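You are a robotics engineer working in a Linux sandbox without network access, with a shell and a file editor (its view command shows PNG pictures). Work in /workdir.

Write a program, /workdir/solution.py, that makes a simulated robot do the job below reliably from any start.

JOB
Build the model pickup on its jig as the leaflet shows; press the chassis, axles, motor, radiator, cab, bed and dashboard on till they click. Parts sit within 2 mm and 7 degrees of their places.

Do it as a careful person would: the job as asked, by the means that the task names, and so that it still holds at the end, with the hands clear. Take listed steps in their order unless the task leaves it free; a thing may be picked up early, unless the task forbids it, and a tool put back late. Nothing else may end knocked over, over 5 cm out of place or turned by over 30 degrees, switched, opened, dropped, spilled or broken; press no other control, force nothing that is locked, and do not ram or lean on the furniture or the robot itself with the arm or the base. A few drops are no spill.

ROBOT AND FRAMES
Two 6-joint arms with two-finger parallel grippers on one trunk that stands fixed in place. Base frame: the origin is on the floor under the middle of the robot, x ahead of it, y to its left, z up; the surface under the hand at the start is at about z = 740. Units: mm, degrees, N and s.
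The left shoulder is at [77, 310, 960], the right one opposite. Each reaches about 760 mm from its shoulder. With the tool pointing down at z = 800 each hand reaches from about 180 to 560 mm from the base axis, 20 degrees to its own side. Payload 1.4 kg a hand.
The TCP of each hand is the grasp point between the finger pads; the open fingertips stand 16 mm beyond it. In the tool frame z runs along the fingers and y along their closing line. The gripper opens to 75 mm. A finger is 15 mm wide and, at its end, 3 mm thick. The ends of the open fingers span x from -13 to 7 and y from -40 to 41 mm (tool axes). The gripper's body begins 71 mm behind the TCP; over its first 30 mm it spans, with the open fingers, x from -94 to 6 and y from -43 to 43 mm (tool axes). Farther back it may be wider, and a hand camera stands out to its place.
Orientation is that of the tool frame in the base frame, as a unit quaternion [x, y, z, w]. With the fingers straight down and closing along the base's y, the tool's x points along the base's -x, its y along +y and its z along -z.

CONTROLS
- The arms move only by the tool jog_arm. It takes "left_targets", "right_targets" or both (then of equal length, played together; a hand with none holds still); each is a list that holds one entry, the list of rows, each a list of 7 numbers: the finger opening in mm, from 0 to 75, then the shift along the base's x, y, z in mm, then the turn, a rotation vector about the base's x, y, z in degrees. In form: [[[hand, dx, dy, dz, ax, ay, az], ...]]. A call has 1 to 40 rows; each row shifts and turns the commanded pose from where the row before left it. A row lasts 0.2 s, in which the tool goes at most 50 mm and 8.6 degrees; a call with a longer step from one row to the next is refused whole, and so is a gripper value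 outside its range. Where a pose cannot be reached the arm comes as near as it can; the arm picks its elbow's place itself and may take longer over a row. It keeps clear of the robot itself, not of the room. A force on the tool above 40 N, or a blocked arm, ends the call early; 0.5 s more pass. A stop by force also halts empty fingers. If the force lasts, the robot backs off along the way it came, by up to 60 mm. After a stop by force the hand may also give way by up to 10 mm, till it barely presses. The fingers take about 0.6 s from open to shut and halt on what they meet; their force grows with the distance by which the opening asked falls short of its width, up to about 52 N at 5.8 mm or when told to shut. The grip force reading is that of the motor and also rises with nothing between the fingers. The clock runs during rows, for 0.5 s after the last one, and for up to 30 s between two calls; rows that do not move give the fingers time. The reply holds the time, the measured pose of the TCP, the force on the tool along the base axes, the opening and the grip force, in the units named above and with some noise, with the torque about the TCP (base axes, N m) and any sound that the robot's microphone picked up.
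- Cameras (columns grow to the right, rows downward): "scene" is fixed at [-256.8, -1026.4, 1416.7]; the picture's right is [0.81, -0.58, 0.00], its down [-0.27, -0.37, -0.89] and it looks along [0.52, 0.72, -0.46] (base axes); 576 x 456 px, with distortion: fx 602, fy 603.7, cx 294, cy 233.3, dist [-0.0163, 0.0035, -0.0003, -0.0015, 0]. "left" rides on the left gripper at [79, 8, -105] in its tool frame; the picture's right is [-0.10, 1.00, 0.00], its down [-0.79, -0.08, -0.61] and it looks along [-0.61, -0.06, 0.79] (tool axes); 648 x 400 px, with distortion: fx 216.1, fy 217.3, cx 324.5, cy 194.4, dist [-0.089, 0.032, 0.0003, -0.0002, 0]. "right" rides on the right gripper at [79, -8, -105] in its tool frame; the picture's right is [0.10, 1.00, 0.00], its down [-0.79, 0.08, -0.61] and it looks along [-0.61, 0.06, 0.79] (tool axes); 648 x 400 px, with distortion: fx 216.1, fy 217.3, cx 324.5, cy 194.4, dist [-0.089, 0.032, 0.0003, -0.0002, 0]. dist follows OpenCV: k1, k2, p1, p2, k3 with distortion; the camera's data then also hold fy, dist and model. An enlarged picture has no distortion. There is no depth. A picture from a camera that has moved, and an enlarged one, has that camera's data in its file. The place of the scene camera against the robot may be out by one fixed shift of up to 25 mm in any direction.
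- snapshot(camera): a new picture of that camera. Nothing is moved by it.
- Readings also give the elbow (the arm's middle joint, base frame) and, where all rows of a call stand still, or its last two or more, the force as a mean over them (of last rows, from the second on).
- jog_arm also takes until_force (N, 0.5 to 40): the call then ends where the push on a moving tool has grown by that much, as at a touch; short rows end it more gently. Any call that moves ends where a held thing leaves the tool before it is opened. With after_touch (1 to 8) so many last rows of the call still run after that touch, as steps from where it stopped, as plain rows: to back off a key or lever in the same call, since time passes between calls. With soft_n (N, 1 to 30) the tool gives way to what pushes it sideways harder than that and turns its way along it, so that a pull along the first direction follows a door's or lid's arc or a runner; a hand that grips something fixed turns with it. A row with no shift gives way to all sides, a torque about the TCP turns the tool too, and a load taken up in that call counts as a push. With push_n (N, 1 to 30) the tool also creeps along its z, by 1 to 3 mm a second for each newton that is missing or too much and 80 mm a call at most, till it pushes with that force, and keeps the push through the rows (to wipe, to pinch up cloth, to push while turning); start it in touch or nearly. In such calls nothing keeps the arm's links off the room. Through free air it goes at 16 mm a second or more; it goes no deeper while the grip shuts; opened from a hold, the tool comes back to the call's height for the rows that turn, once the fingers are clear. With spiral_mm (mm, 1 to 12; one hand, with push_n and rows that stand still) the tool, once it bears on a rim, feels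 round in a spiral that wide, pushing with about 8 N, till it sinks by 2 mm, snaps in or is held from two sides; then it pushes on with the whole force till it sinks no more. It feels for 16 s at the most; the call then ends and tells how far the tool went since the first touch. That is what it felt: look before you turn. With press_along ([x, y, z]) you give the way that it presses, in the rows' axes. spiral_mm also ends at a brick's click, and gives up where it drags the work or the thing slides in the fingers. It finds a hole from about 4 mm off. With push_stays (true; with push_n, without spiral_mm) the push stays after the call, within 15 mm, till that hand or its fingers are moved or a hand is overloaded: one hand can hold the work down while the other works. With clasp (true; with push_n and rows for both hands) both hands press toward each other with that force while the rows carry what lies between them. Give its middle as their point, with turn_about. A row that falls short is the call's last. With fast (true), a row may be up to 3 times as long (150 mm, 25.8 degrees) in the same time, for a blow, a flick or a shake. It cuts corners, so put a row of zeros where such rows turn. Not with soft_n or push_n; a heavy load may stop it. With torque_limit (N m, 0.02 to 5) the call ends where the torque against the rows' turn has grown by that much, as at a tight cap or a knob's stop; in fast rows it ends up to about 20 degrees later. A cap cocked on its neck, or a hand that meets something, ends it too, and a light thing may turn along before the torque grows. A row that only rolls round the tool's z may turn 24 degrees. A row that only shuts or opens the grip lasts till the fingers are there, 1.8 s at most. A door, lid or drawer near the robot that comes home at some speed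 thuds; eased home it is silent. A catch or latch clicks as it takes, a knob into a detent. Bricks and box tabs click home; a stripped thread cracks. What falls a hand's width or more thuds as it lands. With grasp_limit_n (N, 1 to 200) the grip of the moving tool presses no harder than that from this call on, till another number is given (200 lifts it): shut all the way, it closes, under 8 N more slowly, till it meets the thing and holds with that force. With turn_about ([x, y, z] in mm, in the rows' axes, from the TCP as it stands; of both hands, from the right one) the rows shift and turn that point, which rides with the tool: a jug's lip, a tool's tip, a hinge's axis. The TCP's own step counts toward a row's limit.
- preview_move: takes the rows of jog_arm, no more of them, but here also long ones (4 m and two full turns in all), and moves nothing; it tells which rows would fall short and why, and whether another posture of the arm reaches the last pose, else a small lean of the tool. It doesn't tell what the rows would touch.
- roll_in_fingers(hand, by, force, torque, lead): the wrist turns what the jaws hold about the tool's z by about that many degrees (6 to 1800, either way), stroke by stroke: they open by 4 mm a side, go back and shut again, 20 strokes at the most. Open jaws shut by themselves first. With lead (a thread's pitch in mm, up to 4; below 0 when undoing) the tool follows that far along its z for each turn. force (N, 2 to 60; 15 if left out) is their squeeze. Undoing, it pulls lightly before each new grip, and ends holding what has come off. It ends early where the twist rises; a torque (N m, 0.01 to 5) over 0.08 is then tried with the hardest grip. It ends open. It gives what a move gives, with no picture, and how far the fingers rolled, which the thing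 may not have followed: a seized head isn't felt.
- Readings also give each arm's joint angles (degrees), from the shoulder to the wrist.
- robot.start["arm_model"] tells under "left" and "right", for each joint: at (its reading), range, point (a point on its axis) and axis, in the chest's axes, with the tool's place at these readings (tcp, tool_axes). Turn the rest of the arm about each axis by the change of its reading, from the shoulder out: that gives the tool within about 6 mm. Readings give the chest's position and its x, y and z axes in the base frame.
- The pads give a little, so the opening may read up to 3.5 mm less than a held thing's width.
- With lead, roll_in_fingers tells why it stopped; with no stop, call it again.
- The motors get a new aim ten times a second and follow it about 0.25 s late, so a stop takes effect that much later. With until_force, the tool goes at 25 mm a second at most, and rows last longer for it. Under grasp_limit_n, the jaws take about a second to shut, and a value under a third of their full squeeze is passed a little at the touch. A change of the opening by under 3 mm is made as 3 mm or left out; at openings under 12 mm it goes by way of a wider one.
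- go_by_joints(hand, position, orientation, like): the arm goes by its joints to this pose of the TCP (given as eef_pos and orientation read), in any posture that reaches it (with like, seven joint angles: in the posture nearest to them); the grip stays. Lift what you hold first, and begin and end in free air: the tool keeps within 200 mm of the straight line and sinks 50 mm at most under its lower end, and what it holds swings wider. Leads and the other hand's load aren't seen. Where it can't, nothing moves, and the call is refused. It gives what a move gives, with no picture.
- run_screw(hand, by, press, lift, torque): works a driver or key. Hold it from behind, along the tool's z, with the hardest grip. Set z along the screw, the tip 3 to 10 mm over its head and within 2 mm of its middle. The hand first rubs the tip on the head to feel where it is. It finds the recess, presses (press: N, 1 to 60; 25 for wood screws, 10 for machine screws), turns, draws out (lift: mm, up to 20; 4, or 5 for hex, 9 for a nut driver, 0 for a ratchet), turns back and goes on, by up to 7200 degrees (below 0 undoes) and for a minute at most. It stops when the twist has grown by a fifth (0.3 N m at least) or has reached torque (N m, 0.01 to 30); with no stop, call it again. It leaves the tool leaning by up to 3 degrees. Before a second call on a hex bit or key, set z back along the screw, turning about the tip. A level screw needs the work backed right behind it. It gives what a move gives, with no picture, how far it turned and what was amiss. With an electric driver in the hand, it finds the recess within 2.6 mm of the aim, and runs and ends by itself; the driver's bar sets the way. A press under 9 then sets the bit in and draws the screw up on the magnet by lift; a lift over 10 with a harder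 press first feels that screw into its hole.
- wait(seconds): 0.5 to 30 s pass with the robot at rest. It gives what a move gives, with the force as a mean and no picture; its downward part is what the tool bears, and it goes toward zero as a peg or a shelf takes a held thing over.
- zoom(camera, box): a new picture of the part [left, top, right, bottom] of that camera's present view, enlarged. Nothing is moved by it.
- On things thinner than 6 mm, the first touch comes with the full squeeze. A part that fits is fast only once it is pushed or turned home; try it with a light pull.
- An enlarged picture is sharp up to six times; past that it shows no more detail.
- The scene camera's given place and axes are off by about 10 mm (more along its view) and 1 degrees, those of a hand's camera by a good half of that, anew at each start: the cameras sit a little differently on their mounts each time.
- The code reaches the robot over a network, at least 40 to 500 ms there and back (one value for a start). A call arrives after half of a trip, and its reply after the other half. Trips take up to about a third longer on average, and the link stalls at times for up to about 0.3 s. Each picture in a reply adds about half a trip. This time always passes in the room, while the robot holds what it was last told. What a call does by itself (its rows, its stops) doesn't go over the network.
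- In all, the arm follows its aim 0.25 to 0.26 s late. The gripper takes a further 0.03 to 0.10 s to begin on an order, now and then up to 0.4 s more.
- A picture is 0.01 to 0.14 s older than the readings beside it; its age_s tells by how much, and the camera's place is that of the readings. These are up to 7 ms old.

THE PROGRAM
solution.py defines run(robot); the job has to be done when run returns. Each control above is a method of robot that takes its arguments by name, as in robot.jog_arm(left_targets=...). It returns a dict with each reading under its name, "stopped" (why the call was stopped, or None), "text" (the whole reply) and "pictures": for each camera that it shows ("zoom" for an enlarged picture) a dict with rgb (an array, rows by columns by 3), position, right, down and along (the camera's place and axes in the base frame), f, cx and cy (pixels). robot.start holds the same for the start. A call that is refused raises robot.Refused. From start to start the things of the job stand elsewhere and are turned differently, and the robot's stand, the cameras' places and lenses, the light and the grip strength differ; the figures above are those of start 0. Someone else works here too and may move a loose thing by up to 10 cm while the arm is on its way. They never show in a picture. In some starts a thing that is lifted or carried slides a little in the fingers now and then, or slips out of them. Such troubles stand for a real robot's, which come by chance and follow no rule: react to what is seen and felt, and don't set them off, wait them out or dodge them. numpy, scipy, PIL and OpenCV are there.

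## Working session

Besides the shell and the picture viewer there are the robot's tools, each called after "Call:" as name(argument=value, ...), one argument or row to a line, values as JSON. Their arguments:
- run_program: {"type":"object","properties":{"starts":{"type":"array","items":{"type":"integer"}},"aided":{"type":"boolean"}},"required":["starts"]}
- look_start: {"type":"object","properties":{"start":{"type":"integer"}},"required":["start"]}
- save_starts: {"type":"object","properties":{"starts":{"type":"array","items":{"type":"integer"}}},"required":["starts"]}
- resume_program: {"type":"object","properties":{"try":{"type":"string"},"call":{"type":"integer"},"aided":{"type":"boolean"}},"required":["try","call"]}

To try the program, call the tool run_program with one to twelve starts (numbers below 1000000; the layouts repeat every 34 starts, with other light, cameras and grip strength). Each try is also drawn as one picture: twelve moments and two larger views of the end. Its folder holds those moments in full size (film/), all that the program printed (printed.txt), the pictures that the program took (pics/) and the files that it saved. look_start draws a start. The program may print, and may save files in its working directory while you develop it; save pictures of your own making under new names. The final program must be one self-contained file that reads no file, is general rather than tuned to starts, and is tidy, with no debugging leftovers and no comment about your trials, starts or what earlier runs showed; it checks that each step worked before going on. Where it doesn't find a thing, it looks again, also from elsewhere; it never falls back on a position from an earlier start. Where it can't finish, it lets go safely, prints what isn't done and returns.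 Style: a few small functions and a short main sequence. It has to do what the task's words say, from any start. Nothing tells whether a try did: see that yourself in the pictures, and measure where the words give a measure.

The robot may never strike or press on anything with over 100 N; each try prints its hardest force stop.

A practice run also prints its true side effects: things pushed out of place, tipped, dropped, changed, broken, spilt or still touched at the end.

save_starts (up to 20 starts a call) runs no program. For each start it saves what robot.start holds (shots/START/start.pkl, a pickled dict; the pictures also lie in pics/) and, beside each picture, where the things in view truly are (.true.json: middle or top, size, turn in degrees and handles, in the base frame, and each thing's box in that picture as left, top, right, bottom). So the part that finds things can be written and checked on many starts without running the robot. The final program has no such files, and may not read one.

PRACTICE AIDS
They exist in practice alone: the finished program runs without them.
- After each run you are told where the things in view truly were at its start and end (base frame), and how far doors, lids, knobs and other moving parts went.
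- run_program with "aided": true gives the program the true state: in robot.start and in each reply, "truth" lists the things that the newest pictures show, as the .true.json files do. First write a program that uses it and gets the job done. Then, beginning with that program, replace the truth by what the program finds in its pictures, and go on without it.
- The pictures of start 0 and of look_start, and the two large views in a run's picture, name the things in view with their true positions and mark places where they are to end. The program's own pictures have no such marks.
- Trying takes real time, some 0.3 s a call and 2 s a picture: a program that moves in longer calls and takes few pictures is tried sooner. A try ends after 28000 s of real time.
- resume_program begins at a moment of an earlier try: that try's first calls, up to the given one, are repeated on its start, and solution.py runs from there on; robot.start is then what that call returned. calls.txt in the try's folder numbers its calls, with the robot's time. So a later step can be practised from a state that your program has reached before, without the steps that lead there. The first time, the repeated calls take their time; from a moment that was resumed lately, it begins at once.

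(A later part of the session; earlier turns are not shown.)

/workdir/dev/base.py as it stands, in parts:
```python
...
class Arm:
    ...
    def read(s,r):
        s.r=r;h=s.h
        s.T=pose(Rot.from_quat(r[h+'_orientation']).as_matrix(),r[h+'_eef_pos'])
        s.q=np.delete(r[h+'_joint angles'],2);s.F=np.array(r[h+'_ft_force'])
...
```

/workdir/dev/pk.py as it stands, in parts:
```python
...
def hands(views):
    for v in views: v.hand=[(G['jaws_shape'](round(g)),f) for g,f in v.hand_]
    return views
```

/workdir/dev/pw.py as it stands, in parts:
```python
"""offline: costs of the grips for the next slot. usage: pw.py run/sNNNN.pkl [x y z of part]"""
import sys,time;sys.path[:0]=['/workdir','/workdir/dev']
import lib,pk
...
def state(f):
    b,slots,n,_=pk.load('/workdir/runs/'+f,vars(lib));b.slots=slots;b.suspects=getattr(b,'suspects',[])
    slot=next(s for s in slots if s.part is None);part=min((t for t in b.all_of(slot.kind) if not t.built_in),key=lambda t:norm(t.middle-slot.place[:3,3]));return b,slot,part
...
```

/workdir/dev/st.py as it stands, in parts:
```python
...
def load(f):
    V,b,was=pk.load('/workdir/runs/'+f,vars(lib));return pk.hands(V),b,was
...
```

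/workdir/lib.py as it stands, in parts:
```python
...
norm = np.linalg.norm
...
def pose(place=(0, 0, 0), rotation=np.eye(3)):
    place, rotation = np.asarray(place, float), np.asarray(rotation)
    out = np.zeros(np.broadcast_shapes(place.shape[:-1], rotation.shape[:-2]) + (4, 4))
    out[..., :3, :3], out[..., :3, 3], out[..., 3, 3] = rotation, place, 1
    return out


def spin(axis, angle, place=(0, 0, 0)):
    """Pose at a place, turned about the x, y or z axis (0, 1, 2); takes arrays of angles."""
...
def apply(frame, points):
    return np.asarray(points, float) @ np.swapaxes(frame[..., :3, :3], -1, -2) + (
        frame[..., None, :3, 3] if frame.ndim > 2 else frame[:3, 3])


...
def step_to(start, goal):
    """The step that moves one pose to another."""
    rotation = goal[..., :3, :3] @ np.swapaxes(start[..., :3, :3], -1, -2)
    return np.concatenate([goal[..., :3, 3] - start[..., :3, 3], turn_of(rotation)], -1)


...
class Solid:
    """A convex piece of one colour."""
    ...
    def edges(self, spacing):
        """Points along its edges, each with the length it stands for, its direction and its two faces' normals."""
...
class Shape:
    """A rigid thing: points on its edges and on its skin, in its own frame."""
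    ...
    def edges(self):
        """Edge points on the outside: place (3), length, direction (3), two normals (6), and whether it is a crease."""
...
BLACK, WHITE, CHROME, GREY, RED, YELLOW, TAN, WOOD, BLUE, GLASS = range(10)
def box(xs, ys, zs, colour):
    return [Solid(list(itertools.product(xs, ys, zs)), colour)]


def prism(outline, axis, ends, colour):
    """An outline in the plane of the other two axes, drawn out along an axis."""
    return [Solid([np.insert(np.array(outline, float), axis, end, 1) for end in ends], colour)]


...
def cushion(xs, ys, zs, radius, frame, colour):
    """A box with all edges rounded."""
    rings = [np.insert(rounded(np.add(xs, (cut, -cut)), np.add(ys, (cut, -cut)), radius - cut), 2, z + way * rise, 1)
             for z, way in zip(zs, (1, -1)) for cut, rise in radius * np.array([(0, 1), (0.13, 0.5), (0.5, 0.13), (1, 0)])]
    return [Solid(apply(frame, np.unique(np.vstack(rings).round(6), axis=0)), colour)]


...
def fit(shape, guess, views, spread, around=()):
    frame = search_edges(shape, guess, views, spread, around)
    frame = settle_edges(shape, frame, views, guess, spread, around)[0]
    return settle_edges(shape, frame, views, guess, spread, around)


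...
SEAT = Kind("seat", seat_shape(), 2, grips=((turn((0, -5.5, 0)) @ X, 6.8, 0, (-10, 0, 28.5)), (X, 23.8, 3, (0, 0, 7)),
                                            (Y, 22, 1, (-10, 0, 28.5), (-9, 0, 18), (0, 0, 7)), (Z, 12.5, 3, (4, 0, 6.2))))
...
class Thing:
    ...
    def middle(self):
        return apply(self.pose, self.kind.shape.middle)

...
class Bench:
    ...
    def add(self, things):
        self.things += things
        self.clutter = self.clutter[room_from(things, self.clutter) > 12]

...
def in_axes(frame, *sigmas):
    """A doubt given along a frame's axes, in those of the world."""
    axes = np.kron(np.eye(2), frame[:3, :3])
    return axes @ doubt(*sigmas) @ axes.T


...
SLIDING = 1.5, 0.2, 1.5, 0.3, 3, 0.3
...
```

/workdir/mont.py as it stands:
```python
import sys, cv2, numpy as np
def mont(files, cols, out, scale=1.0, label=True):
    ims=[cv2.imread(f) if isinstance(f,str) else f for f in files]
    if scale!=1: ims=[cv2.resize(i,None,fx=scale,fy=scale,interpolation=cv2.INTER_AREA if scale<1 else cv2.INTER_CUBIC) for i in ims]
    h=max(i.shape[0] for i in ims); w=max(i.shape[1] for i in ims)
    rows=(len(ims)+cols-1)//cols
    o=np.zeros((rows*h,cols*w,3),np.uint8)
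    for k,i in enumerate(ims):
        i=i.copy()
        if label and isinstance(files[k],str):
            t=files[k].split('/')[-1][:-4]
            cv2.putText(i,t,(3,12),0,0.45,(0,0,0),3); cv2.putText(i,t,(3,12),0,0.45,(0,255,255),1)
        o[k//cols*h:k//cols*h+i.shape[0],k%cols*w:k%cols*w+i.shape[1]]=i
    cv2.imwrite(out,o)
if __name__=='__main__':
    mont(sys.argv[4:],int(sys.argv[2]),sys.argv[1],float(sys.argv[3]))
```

```bash
cd /workdir && sed -n '208,221p;252,275p' runs/044_start35/log.txt | grep -v "^      [0-9]" | cut -c1-220; python mont.py /tmp/m1.jpg 2 0.8 runs/044_start35/o/07[89]*.jpg runs/044_start35/o/08[23]*.jpg
```

```text
    fit 75 see_load q0.76 [-0.3 -0.4  1.9  5.5 -1.9 -0.2] 
    picked 782 gap 20.8 held [ 3.2  0.2 -2.1  0.3 -5.8  0.3]
    fit 76 see_load q0.68 [ 0.2 -0.1 -0.3  0.1 -0.  -0. ] 
    fit 77 see_truck q0.73 [ 0.3 -0.5  0.  -0.  -0.   0.1] at slot [ 0.4 -0.5] 
    creep enter 1 [ 0.9 -0.   1.8] True
    creep enter 1 [0.4 0.4 0.5] True
    push enter 795 F0:7.6/2(0.5,-0.0) F5:6.8/8(-0.1,-0.6) F5:6.8/7(0.1,-0.3) F5:7.0/7(0.5,-0.3) eased 8.6
    fit 78 see_load q0.67 [ 0.2 -0.1  0.   0.1 -0.  -0.1] 
    fit 79 see_truck q0.72 [-0.1 -0.3  0.   0.  -0.   0. ] at slot [-0.1 -0.3] 
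    creep enter 5 [0.2 0.2 0.8] True
    creep enter 1 [-0.4  0.3  1.5] True
    push enter 812 F0:7.5/2(-0.3,0.2) F5:7.0/8(-1.0,0.1) F5:7.3/7(-0.6,0.1) F5:6.9/8(0.1,-0.4) eased 8.1
    fit 80 see_load q0.65 [ 0.2 -0.  -0.2  0.  -0.1 -0.1] 
    fit 81 see_truck q0.72 [ 0.  -0.1  0.  -0.  -0.   0. ] at slot [ 0.  -0.1] 
  MISHAP 926 it does not go onto its pegs ['carry', 'mount']
    fit 93 find_truck q0.69 [-0.3  0.4  0.   0.  -0.  -0. ] 
    fit 94 find_truck q0.35 [-0.5 -1.2  0.   0.  -0.   0.6] 
    fit 95 find_truck q0.33 [-0.4 -6.6  0.   0.  -0.   0.9] 
    fit 96 find_truck q0.46 [-0.6 10.6  0.   0.  -0.  -0.8] 
    fit 97 find_truck q0.69 [-0.6  0.6  0.   0.  -0.  -0.8] 
    fit 98 find_truck q0.35 [-0.4  0.4  0.   0.  -0.  -2.2] 
    fit 99 find_truck q0.46 [-0.5 -7.4  0.   0.  -0.  -2.3] 
    fit 100 find_truck q0.69 [-0.1  0.1  0.  -0.  -0.  -0. ] 
    likeliest 2 q-0.13 (61,-103,17) up1.00 | q-0.14 (62,-103,17) up1.00
    likeliest 4 q-0.11 (62,-103,17) up1.00 | q-0.14 (62,-105,18) up1.00 | q-0.69 (115,-168,23) up0.12 | q-0.78 (109,-156,27) up-0.58
  inspect 101 seat False q0.67 [  59.6 -103.1   17.6] up1.00  [0. 0. 0. 0. 0. 0.] 4 views 15s 
  stock 103 look_around 33s missing [] clutter 10298 seat q69 (121,-168) suspects 
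    likeliest 4 q0.69 (121,-168,17) up1.00 | q0.69 (121,-168,17) up1.00 | q0.29 (119,-170,17) up1.00 | q0.31 (122,-167,11) up0.07
  inspect 103 seat True q0.69 [ 121.1 -168.4   17.1] up1.00  [ 0.   0.1 -0.6 -0.2 -0.5 -1.5] 4 views 16s 
  plan seat right w22.0 o[14, 14] 48/0>-90/0 last m44,6 0.6s
    fit 104 pick q0.72 [-0.1 -0.  -0.   0.2  0.   0. ] 
    creep pick 1 [-0.9 -0.2 -1. ] True
    fit 105 see_load q0.65 [-0.3  1.3  0.3 -0.  -0.5  0.4] 
    fit 106 see_load q0.72 [ 0.5  2.1  1.3  7.8 -7.7  0.5] 
    picked 1073 gap 21.0 held [  2.4   1.3  -3.4   0.5 -10.7  -0.4]
    fit 107 see_load q0.64 [ 0.1 -0.3  0.1 -1.3  0.1  0. ] 
    fit 108 see_load q0.73 [ 0.1  1.2 -0.6 10.6  0.4  0.2] 
    fit 109 see_truck q0.72 [ 0.3 -0.6 -0.  -0.  -0.   0.1] at slot [ 0.4 -0.6] 
```

View /tmp/m1.jpg

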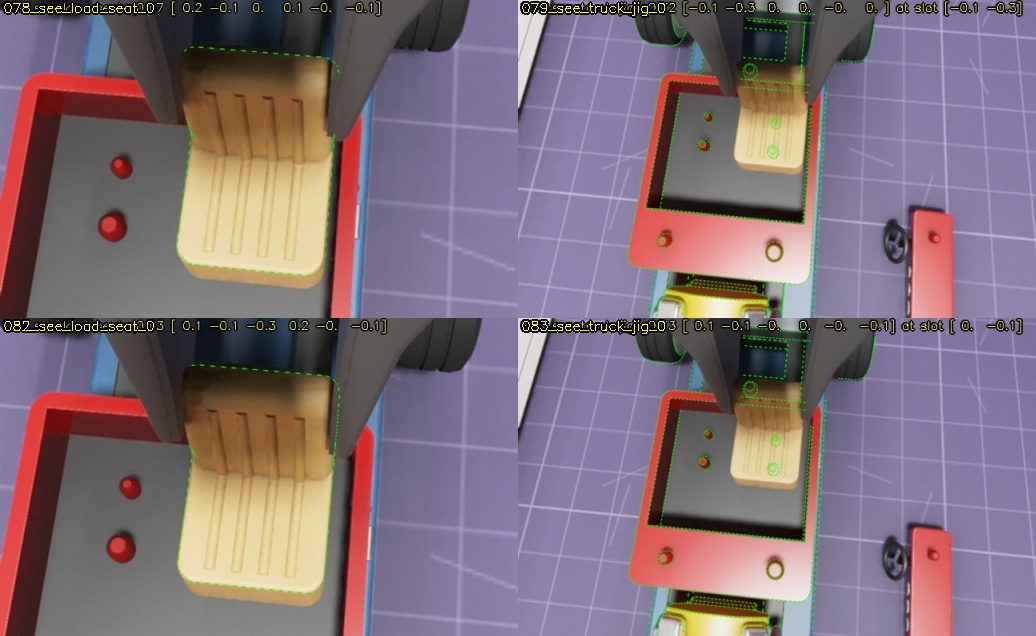

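```bash
cd /workdir && python - <<'E'
import glob,re
for f in sorted(glob.glob('runs/04[0-4]_*/log.txt')):
    L=open(f).read().splitlines();step=''
    for i,l in enumerate(L[:-1]):
        if l.startswith('STEP'): step=l.split()[2]
        if 'plan' in l or 'aside' in l: step=' '.join(l.split()[1:4])
        if ' see_load q' in l and ' see_load q' in L[i+1]:
            print(f[5:16],step,l.strip()[4:].replace('see_load',''),'->',L[i+1].strip()[4:].replace('see_load',''))
E
grep -n "def seat_shape" -A8 src/04_parts.py; sed -n '/^class Shape/,/^def box/p' src/03_shapes.py; grep -n "^def cushion" -A14 src/03_shapes.py
```

```text
040_start44 radiator right w35.6 62  q0.37 [ 0.1  0.4 -0.5  7.3 -4.1 -0.1] -> 63  q0.57 [ 2.7  4.4 -2.  -4.4  3.  -0.3]
042_start36 seat left w6.8 75  q0.59 [ 0.7  0.1 -0.1  0.2  0.3  0.6] -> 76  q0.69 [ 0.7 -1.2 -0.   3.7 -0.1  0.7]
042_start36 seat right w6.8 87  q0.64 [-0.4  0.8  0.6 -0.3  0.   0.7] -> 88  q0.72 [-0.9  1.8  0.2 -3.7 -1.1  0.9]
042_start51 seat right w22.0 131  q0.43 [-0.1  0.7  2.  10.6  0.  -0. ] -> 132  q0.61 [ 0.2  3.2  9.9  8.1 -0.   0.1]
044_start35 seat right w22.0 74  q0.69 [-0.4 -0.6 -0.1  0.3 -0.2 -0.2] -> 75  q0.76 [-0.3 -0.4  1.9  5.5 -1.9 -0.2]
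044_start35 seat right w22.0 105  q0.65 [-0.3  1.3  0.3 -0.  -0.5  0.4] -> 106  q0.72 [ 0.5  2.1  1.3  7.8 -7.7  0.5]
044_start35 seat right w22.0 107  q0.64 [ 0.1 -0.3  0.1 -1.3  0.1  0. ] -> 108  q0.73 [ 0.1  1.2 -0.6 10.6  0.4  0.2]
044_start36 seat left w6.8 111  q0.57 [ 0.8 -0.3  0.8 -0.4 -0.6 -0. ] -> 112  q0.71 [ 0.8 -1.6  1.2  3.7 -1.1  0. ]
044_start39 radiator left w9.1 69  q0.53 [ 0.9  0.6  0.1 -0.5 -0.2 -1.7] -> 70  q0.62 [ 0.5  1.6  3.3 -1.4 -0.2 -1.3]
60:def seat_shape():
61-    return Shape(cushion((-11.9, 11.9), (-11, 11), (0, 12.5), 1.5, pose(), TAN),
62-                 cushion((-3.4, 3.4), (-11, 11), (0, 24.1), 2.2, spin(1, -5.5, (-8.3, 0, 11)), TAN))
63-
64-
65-def dashboard_shape():
66-    rim = [(0, 7 * np.cos(a), 7 * np.sin(a)) for a in np.radians(np.arange(0, 361, 22.5))]
67-    return Shape(prism(rounded((-8.8, 8.8), (-28.6, 28.6), 2.2), 2, (0, 10), RED), pegs(10, RED, (0.2, 18, 1.9), (0.2, -18, 2)),
68-                 tube(apply(spin(1, 14.8, (-15.5, 13, 9)), rim), 1.1, BLACK), tube([(-8.8, 13, 5), (-15.5, 13, 9)], 1.2, BLACK))
class Shape:
    """A rigid thing: points on its edges and on its skin, in its own frame."""

    def __init__(self, *groups):
        self.solids = [solid for group in groups for solid in group]
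        self.corners = np.vstack([solid.corners for solid in self.solids])
        self.middles = np.array([solid.middle for solid in self.solids])
        self.halves = np.array([solid.half for solid in self.solids])
        self.middle = (self.corners.min(0) + self.corners.max(0)) / 2
        self.radius = norm(self.corners - self.middle, axis=1).max()

    def depth(self, points, reach, solids=None):
        """How far points lie outside of it (or of some of its pieces), up to the reach."""
        depth = np.full(len(points), float(reach))
        for solid in self.solids if solids is None else solids:
            near = np.flatnonzero((abs(points - solid.middle) < solid.half + reach).all(1))
            depth[near] = np.minimum(depth[near], solid.depth(points[near]))
        return depth

    @cached_property
    def edges(self):
        """Edge points on the outside: place (3), length, direction (3), two normals (6), and whether it is a crease."""
        found = []
        for solid in self.solids:
            edges = solid.edges(1.5 if self.radius < 60 else 2.5)
            place, along, first, second = edges[:, :3], edges[:, 4:7], edges[:, 7:10], edges[:, 10:13]
            shown, seam = np.zeros((2, len(edges)), bool)
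            alike = [other for other in self.solids if other is not solid and other.colour == solid.colour]
            for normal, onward in ((first, np.cross(along, first)), (second, np.cross(second, along))):
                bare = self.depth(place + 0.03 * normal - 0.1 * onward, 1) > 0
                beyond = place + 0.3 * onward
                seam |= bare & (self.depth(beyond - 0.2 * normal, 1, alike) < 0) & (self.depth(beyond + 0.2 * normal, 1) > 0)
                shown |= bare
            found.append(np.c_[edges, (first * second).sum(1) < 0.75][shown & ~seam])
        return np.vstack(found)

    @cached_property
    def skin(self):
        """Points on the outside: place (3), normal (3), the area each stands for, and its colour."""
        rng, spacing = np.random.default_rng(0), 2.0 if self.radius < 60 else 3.0
        points = np.vstack([np.c_[skin, np.tile((spacing ** 2, solid.colour), (len(skin), 1))]
                            for solid in self.solids for skin in [solid.skin(spacing, rng)]])
        return points[self.depth(points[:, :3] + 0.03 * points[:, 3:6], 1) > 0]

    @cached_property
    def cloud(self):
        """Points on the outside for checks of room; large things get fewer of them."""
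        return self.skin[::8, :3] if self.radius > 200 else np.r_[self.skin[:, :3], self.edges[self.edges[:, 13] > 0, :3]]

    @cached_property
    def outline(self):
        """The corners of its convex hull."""
        return self.corners[ConvexHull(self.corners).vertices]

    def hides(self, points, eye):
        """Which points it hides from an eye, all in its own frame."""
        rays = eye - points
        ways, hidden = unit(rays), np.zeros(len(points), bool)
        ahead = ways @ self.middles.T - (ways * points).sum(1)[:, None]
        apart = (self.middles ** 2).sum(1) - 2 * points @ self.middles.T + (points ** 2).sum(1)[:, None]
        near = apart - np.maximum(ahead, 0) ** 2 < (self.halves ** 2).sum(1)
        for k in np.flatnonzero(near.any(0)):
            tried = np.flatnonzero(near[:, k] & ~hidden)
            hidden[tried] = self.solids[k].blocks(points[tried], rays[tried])
        return hidden

    def seen_edges(self, eye, every=1):
        """The creases and outlines that show from an eye in its own frame."""
        edges = self.edges[::every]
        rays = eye - edges[:, :3]
        first, second = (rays * edges[:, 7:10]).sum(1) > 0, (rays * edges[:, 10:13]).sum(1) > 0
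        edges = edges[np.where(edges[:, 13] > 0, first | second, first != second)]
        return edges[~self.hides(edges[:, :3] + 0.03 * (edges[:, 7:10] + edges[:, 10:13]), eye)]

    def seen_paint(self, eye, up, every):
        """The skin that shows its paint to an eye. Chrome that faces sideways mirrors the bench instead."""
        skin = self.skin[::every]
        ways, normals = unit(eye - skin[:, :3]), skin[:, 3:6]
        facing = (ways * normals).sum(1)
        skin = skin[(facing > 0) & ((skin[:, 7] != CHROME) | (2 * facing * (normals @ up) - ways @ up > 0.1))]
        return skin[~self.hides(skin[:, :3], eye)]


BLACK, WHITE, CHROME, GREY, RED, YELLOW, TAN, WOOD, BLUE, GLASS = range(10)


def box(xs, ys, zs, colour):
158:def cushion(xs, ys, zs, radius, frame, colour):
159-    """A box with all edges rounded."""
160-    rings = [np.insert(rounded(np.add(xs, (cut, -cut)), np.add(ys, (cut, -cut)), radius - cut), 2, z + way * rise, 1)
161-             for z, way in zip(zs, (1, -1)) for cut, rise in radius * np.array([(0, 1), (0.13, 0.5), (0.5, 0.13), (1, 0)])]
162-    return [Solid(apply(frame, np.unique(np.vstack(rings).round(6), axis=0)), colour)]
163-
164-
165-def ring(middle, axis, radius, sides):
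166-    across = unit(np.cross(axis, X if abs(axis[0]) < 0.9 else Y))
167-    angles = np.linspace(0, 2 * np.pi, sides, endpoint=False)[:, None]
168-    return middle + radius * (1 + 3.3 / sides ** 2) * (np.cos(angles) * across + np.sin(angles) * np.cross(axis, across))
169-
170-
171-def lathe(place, axis, profile, colour, sides=12):
172-    """A body of revolution; its profile lists (height, radius)."""
```

```bash
cd /workdir && export OMP_NUM_THREADS=1 OPENBLAS_NUM_THREADS=1; grep -n "cushion(" src/*.py | cut -c1-80; cat > dev/seatfit.py <<'E'
import sys,glob;sys.path[:0]=['/workdir','/workdir/dev']
import lib,pk
from lib import *
np.set_printoptions(precision=1,suppress=True,linewidth=200)
def cush(xs,ys,zs,r,frame,colour):
    cut=(0.27*r,-0.27*r)
    return cushion(xs,ys,zs,r,frame,colour)+[Solid(apply(frame,box(*(np.add(s,cut) for s in (xs,ys,zs)),colour)[0].corners),colour)]
NEW=Shape(cush((-11.9, 11.9), (-11, 11), (0, 12.5), 1.5, pose(), TAN),cush((-3.4, 3.4), (-11, 11), (0, 24.1), 2.2, spin(1, -5.5, (-8.3, 0, 11)), TAN))
print(len(SEAT.shape.edges),len(NEW.edges),NEW.edges[:,13].sum())
for f in sorted(glob.glob('/workdir/runs/04[24]_*/o/*pick_seat.pkl')):
    n=int(f.split('/')[-1][:3])
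    for g in [f]+glob.glob(f[:f.rindex('/')]+'/%03d_see_load_seat.pkl'%(n+1)):
        V,F,(guess,spread,around)=pk.load(g,vars(lib));pk.hands(V);around=[(k.shape,T) for k,T in around];tool=V[0].hand[0][1];out=g[14:25]+g[27:36]
        for sh in(SEAT.shape,NEW):
            for sp in(spread,in_axes(tool,4,.5,4,1,10,1))[:1+(g!=f)]:
                T,_,q=fit(sh,guess,V,sp,around);d=step_to(guess@pose(sh.middle),T@pose(sh.middle));out+='  q%.2f %.1fmm %4.1f°'%(q,norm(d[:3]),norm(d[3:]))
            out+=' |'
        print(out)
E
python dev/seatfit.py
```

```text
src/03_shapes.py:158:def cushion(xs, ys, zs, radius, frame, colour):
src/04_parts.py:35:    covers = [cushion((-18.9, 18.9), (-4.2, 4.2), (0, 3.7), 1
src/04_parts.py:61:    return Shape(cushion((-11.9, 11.9), (-11, 11), (0, 12.5),
src/04_parts.py:62:                 cushion((-3.4, 3.4), (-11, 11), (0, 24.1), 2
1119 966 231.0
042_start36/074_pick  q0.62 0.4mm  1.0° |  q0.56 0.8mm  1.1° |
042_start36/075_see_  q0.59 0.7mm  0.7°  q0.69 1.4mm  3.8° |  q0.57 0.8mm  0.8°  q0.58 1.3mm  0.8° |
042_start36/082_pick  q0.67 0.1mm  1.0° |  q0.54 0.3mm  1.1° |
042_start36/083_see_  q0.73 1.1mm  0.7°  q0.74 1.1mm  1.0° |  q0.57 0.9mm  1.0°  q0.60 0.9mm  3.0° |
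042_start36/086_pick  q0.62 0.3mm  0.3° |  q0.46 0.4mm  0.3° |
042_start36/087_see_  q0.64 1.1mm  0.7°  q0.72 2.1mm  4.0° |  q0.52 1.1mm  1.4°  q0.56 1.8mm  4.9° |
042_start41/094_pick  q0.70 0.2mm  0.2° |  q0.62 0.3mm  0.4° |
042_start41/095_see_  q0.65 0.4mm  0.2°  q0.66 0.5mm  3.2° |  q0.53 0.4mm  0.5°  q0.58 1.0mm  3.0° |
042_start41/098_pick  q0.63 0.1mm  0.5° |  q0.50 0.1mm  0.5° |
042_start41/099_see_  q0.63 0.6mm  0.5°  q0.66 1.1mm  2.4° |  q0.47 0.6mm  0.6°  q0.51 3.8mm  1.4° |
042_start41/105_pick  q0.58 1.9mm  0.3° |  q0.57 1.8mm  0.5° |
042_start41/106_see_  q0.59 0.6mm  0.6°  q0.57 1.1mm  2.3° |  q0.59 0.7mm  0.8°  q0.59 1.2mm  9.8° |
042_start41/109_pick  q0.64 0.3mm  0.3° |  q0.51 0.4mm  0.4° |
042_start41/110_see_  q0.65 0.8mm  0.6°  q0.66 2.0mm  1.0° |  q0.53 0.9mm  0.9°  q0.55 1.3mm  3.1° |
042_start44/007_pick  q0.59 0.4mm  0.2° |  q0.54 0.3mm  0.2° |
042_start44/008_see_  q0.64 0.4mm  0.7°  q0.63 0.8mm  0.9° |  q0.55 0.7mm  0.8°  q0.56 2.6mm  1.6° |
042_start44/077_pick  q0.63 0.4mm  0.6° |  q0.53 0.6mm  0.9° |
042_start44/078_see_  q0.60 1.5mm  1.2°  q0.62 3.1mm  2.3° |  q0.50 1.4mm  1.7°  q0.54 3.6mm  2.6° |
042_start44/084_pick  q0.58 0.2mm  0.4° |  q0.52 0.2mm  0.5° |
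042_start44/085_see_  q0.63 0.8mm  0.5°  q0.64 0.7mm  1.9° |  q0.53 0.7mm  1.3°  q0.55 1.8mm  3.7° |
042_start51/089_pick  q0.58 0.3mm  0.2° |  q0.50 0.7mm  0.6° |
042_start51/090_see_  q0.62 0.9mm  0.3°  q0.62 1.3mm  0.5° |  q0.49 1.0mm  0.3°  q0.51 2.9mm  2.0° |
042_start51/099_pick  q0.62 0.2mm  0.4° |  q0.54 0.2mm  0.5° |
042_start51/100_see_  q0.64 0.7mm  0.5°  q0.64 0.8mm  1.4° |  q0.54 0.6mm  0.6°  q0.52 1.4mm  1.2° |
042_start51/127_pick  q0.68 0.5mm  0.9° |  q0.60 0.5mm  0.1° |
042_start51/128_see_  q0.66 1.2mm  0.4°  q0.72 0.7mm  2.9° |  q0.60 1.4mm  0.5°  q0.63 2.9mm  0.7° |
042_start51/136_pick  q0.56 0.2mm  0.3° |  q0.47 0.7mm  0.6° |
042_start51/137_see_  q0.61 1.1mm  0.5°  q0.63 2.3mm  1.5° |  q0.50 1.2mm  1.0°  q0.55 3.6mm  2.6° |
044_start35/073_pick  q0.76 0.1mm  0.7° |  q0.65 0.3mm  0.6° |
044_start35/074_see_  q0.69 0.7mm  0.4°  q0.76 2.0mm  5.8° |  q0.58 0.9mm  1.2°  q0.66 4.2mm  2.5° |
044_start35/104_pick  q0.72 0.1mm  0.2° |  q0.62 0.6mm  0.4° |
044_start35/105_see_  q0.65 1.3mm  0.7°  q0.72 2.5mm 11.0° |  q0.56 1.1mm  0.5°  q0.59 3.2mm  2.9° |
044_start35/114_pick  q0.62 0.6mm  0.7° |  q0.59 1.1mm  0.9° |
044_start35/115_see_  q0.60 0.9mm  0.3°  q0.62 1.2mm  1.0° |  q0.56 0.9mm  0.5°  q0.56 1.5mm  3.0° |
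044_start36/110_pick  q0.61 0.6mm  0.8° |  q0.56 1.1mm  1.2° |
044_start36/111_see_  q0.57 1.2mm  0.7°  q0.71 2.1mm  3.8° |  q0.56 1.1mm  0.9°  q0.55 1.5mm  1.0° |
044_start36/125_pick  q0.64 0.3mm  0.7° |  q0.54 0.6mm  0.9° |
044_start36/126_see_  q0.73 1.0mm  0.8°  q0.73 1.0mm  1.1° |  q0.58 1.0mm  1.0°  q0.60 1.0mm  2.4° |
044_start36/129_pick  q0.63 0.4mm  0.4° |  q0.47 0.4mm  0.4° |
044_start36/130_see_  q0.68 0.4mm  0.6°  q0.72 0.8mm  3.6° |  q0.53 0.4mm  1.3°  q0.55 0.8mm  4.2° |
044_start37/003_pick  q0.67 0.2mm  0.7° |  q0.58 0.4mm  0.7° |
044_start37/004_see_  q0.70 0.5mm  0.7°  q0.69 1.1mm  0.6° |  q0.59 0.7mm  1.4°  q0.63 3.5mm  1.9° |
044_start37/115_pick  q0.68 0.1mm  0.6° |  q0.63 0.1mm  0.6° |
044_start37/116_see_  q0.61 0.3mm  1.0°  q0.63 1.1mm  1.0° |  q0.56 0.3mm  1.1°  q0.56 0.3mm  1.2° |
044_start37/123_pick  q0.68 0.1mm  0.3° |  q0.56 0.3mm  0.5° |
044_start37/124_see_  q0.67 0.7mm  0.7°  q0.67 0.8mm  0.8° |  q0.50 0.8mm  0.5°  q0.54 2.0mm  4.0° |
044_start39/042_pick  q0.64 0.2mm  0.3° |  q0.52 0.4mm  0.4° |
044_start39/043_see_  q0.68 0.3mm  0.4°  q0.68 0.5mm  1.6° |  q0.54 0.5mm  0.7°  q0.55 0.8mm  2.5° |
044_start39/087_pick  q0.63 0.1mm  0.1° |  q0.56 0.3mm  0.4° |
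044_start39/088_see_  q0.66 0.5mm  0.5°  q0.66 1.9mm  1.3° |  q0.55 0.6mm  1.0°  q0.60 3.1mm  2.1° |
044_start39/095_pick  q0.63 0.4mm  0.7° |  q0.53 0.7mm  1.1° |
044_start39/096_see_  q0.65 0.1mm  0.6°  q0.66 0.5mm  1.7° |  q0.52 0.4mm  0.9°  q0.54 0.9mm  3.9° |
044_start42/086_pick  q0.72 0.2mm  0.2° |  q0.58 0.2mm  0.3° |
044_start42/087_see_  q0.82 0.6mm  0.3°  q0.82 0.6mm  0.7° |  q0.64 0.5mm  0.2°  q0.76 3.5mm 21.9° |
044_start42/090_pick  q0.62 0.2mm  0.3° |  q0.51 0.4mm  0.5° |
044_start42/091_see_  q0.65 0.6mm  0.4°  q0.66 0.7mm  1.6° |  q0.49 0.7mm  0.4°  q0.53 1.1mm  4.5° |
044_start42/098_pick  q0.78 0.6mm  0.2° |  q0.63 0.6mm  0.3° |
044_start42/099_see_  q0.68 0.6mm  0.2°  q0.68 0.7mm  1.2° |  q0.50 0.6mm  0.5°  q0.55 0.4mm  6.6° |
044_start42/102_pick  q0.71 0.7mm  0.3° |  q0.60 0.4mm  0.4° |
044_start42/103_see_  q0.73 0.6mm  0.7°  q0.74 1.6mm  0.5° |  q0.52 1.0mm  0.9°  q0.56 2.0mm  2.4° |
044_start42/106_pick  q0.59 0.1mm  0.5° |  q0.49 1.3mm  0.4° |
044_start42/107_see_  q0.66 0.6mm  0.7°  q0.68 0.8mm  1.9° |  q0.50 0.7mm  0.7°  q0.50 3.2mm  2.4° |
```

```bash
cd /workdir && export OMP_NUM_THREADS=1 OPENBLAS_NUM_THREADS=1; ls runs/044_start35/s0[789]*.pkl; sed -n '203,208p' runs/044_start35/log.txt | cut -c1-200; python - <<'E'
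import sys,glob;sys.path[:0]=['/workdir','/workdir/dev']
from pw import *
for f in sorted(glob.glob('runs/044_start35/s0[79]*.pkl'))[-3:]:
    b,slot,part=state(f[5:]);print(f,[(t.kind.name,t.middle.round(),t.built_in) for t in b.things if t.loose])
    P=b.clutter;print('clutter near',(norm(P[:,:2]-(60,-103),axis=1)<25).sum(),(norm(P[:,:2]-(121,-168),axis=1)<25).sum())
E
python mont.py /tmp/m1.jpg 3 0.6 runs/044_start35/o/101*.jpg runs/044_start35/o/092*.jpg  runs/044_start35/o/103*_0.jpg
```

```text
runs/044_start35/s0717.pkl
runs/044_start35/s0761.pkl
runs/044_start35/s0926.pkl
runs/044_start35/s0981.pkl
  inspect 72 seat True q0.67 [  4.  -85.6  17.1] up1.00  [-0.2  0.3 -0.7 -0.3 -0.6 -0.1] 2 views 7s 
  plan seat right w22.0 o[14, 14] 74/10>-90/10 last m43,9 1.2s
    fit 73 pick q0.76 [-0.1  0.   0.   0.2  0.5 -0.5] 
    creep pick 1 [0.1 0.1 0.3] True
    fit 74 see_load q0.69 [-0.4 -0.6 -0.1  0.3 -0.2 -0.2] 
    fit 75 see_load q0.76 [-0.3 -0.4  1.9  5.5 -1.9 -0.2] 
runs/044_start35/s0761.pkl [('seat', array([  62., -213.,   17.]), False), ('dashboard', array([135.,  21.,   9.]), False), ('windshield', array([ 195., -191.,   16.]), False), ('bed', array([ 313., -305.,   13.]), False), ('tank', array([ 100., -350.,   15.]), False), ('roll bar', array([ 111., -284.,   23.]), False), ('bumper', array([ 58., 270.,   8.]), False), ('seat', array([  4., -86.,  18.]), False), ('bumper', array([305., 371.,   6.]), False)]
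clutter near 0 0
runs/044_start35/s0926.pkl [('seat', array([  62., -213.,   17.]), False), ('dashboard', array([135.,  21.,   9.]), False), ('windshield', array([ 195., -191.,   16.]), False), ('bed', array([ 313., -305.,   13.]), False), ('tank', array([ 100., -350.,   15.]), False), ('roll bar', array([ 111., -284.,   23.]), False), ('bumper', array([ 58., 270.,   8.]), False), ('seat', array([  60., -103.,   18.]), False), ('bumper', array([305., 371.,   6.]), False)]
clutter near 0 0
runs/044_start35/s0981.pkl [('seat', array([  62., -213.,   17.]), False), ('dashboard', array([135.,  21.,   9.]), False), ('windshield', array([ 195., -191.,   16.]), False), ('bed', array([ 313., -305.,   13.]), False), ('tank', array([ 100., -350.,   15.]), False), ('roll bar', array([ 111., -284.,   23.]), False), ('bumper', array([ 58., 270.,   8.]), False), ('seat', array([  60., -103.,   18.]), False), ('bumper', array([305., 371.,   6.]), False)]
clutter near 0 0
```

View /tmp/m1.jpg

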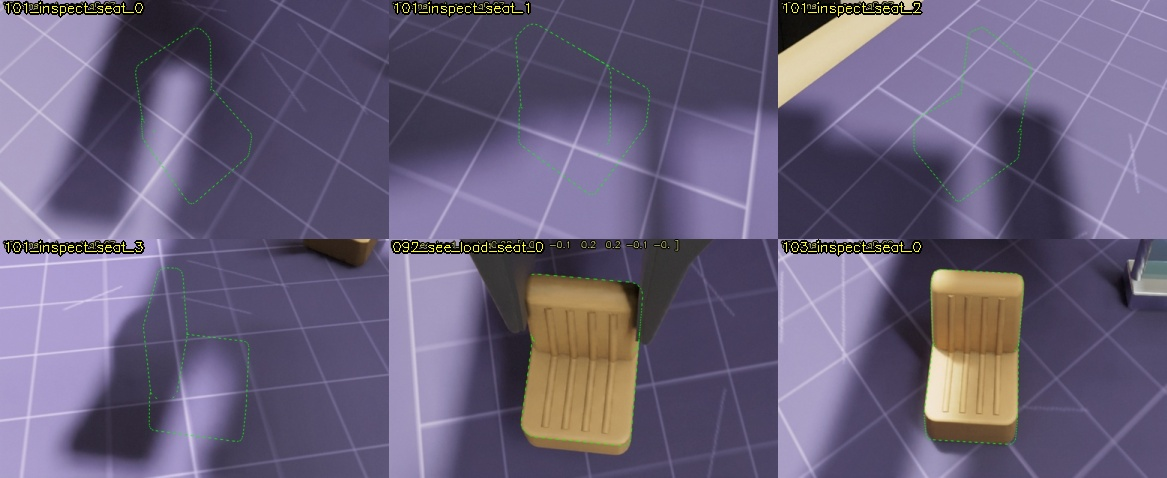

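```bash
cd /workdir && export OMP_NUM_THREADS=1 OPENBLAS_NUM_THREADS=1; cat > dev/seatfit.py <<'E'
import sys,glob;sys.path[:0]=['/workdir','/workdir/dev']
import lib,pk
from lib import *
np.set_printoptions(precision=2,suppress=True,linewidth=200)
S=SEAT.shape.solids
M={'old':SEAT.shape,
 'front':Shape(S,box((8,11.5),(-9.5,9.5),(9,12.1),TAN)),
 'front2':Shape(S,box((8,11.65),(-9.5,9.5),(9,12.0),TAN)),
 'top':Shape(S,prism([(-4,-10.6),(11.5,-10.6),(11.5,10.6),(-4,10.6)],2,(11.2,12.1),TAN))}
R={k:[] for k in M}
for f in sorted(glob.glob('/workdir/runs/04[24]_*/o/*pick_seat.pkl')):
    n=int(f.split('/')[-1][:3])
    for g in glob.glob(f[:f.rindex('/')]+'/%03d_see_load_seat.pkl'%(n+1)):
        V,F,(guess,spread,around)=pk.load(g,vars(lib));pk.hands(V);around=[(k.shape,T) for k,T in around];tool=V[0].hand[0][1]
        for k,sh in M.items():
            row=[]
            for sp in(spread,in_axes(tool,*SLIDING),in_axes(tool,4,.5,4,1,10,1)):
                T,_,q=fit(sh,guess,V,sp,around);d=step_to(guess,T);row+=[q,norm(d[:2]),norm(d[3:])]
            R[k].append(row)
for k,r in R.items(): print(k,M[k].edges[:,13].sum(),'mean',np.mean(r,0),'p90',np.percentile(r,90,axis=0))
E
python dev/seatfit.py
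```

```text
old 0.0 mean [0.65 0.73 0.57 0.65 0.86 1.35 0.68 1.1  2.2 ] p90 [0.73 1.23 0.73 0.72 1.44 2.94 0.74 1.85 3.83]
front 13.0 mean [0.64 0.74 0.56 0.63 0.91 1.33 0.66 0.95 2.41] p90 [0.71 1.2  0.81 0.69 1.64 3.07 0.71 1.54 5.02]
front2 13.0 mean [0.65 0.73 0.57 0.64 0.86 1.25 0.67 0.93 1.99] p90 [0.72 1.17 0.83 0.7  1.51 2.91 0.72 1.52 3.84]
top 39.0 mean [0.6  0.75 0.66 0.61 0.91 2.32 0.64 1.13 3.19] p90 [0.64 1.22 1.02 0.67 1.73 3.58 0.69 2.26 5.08]
```

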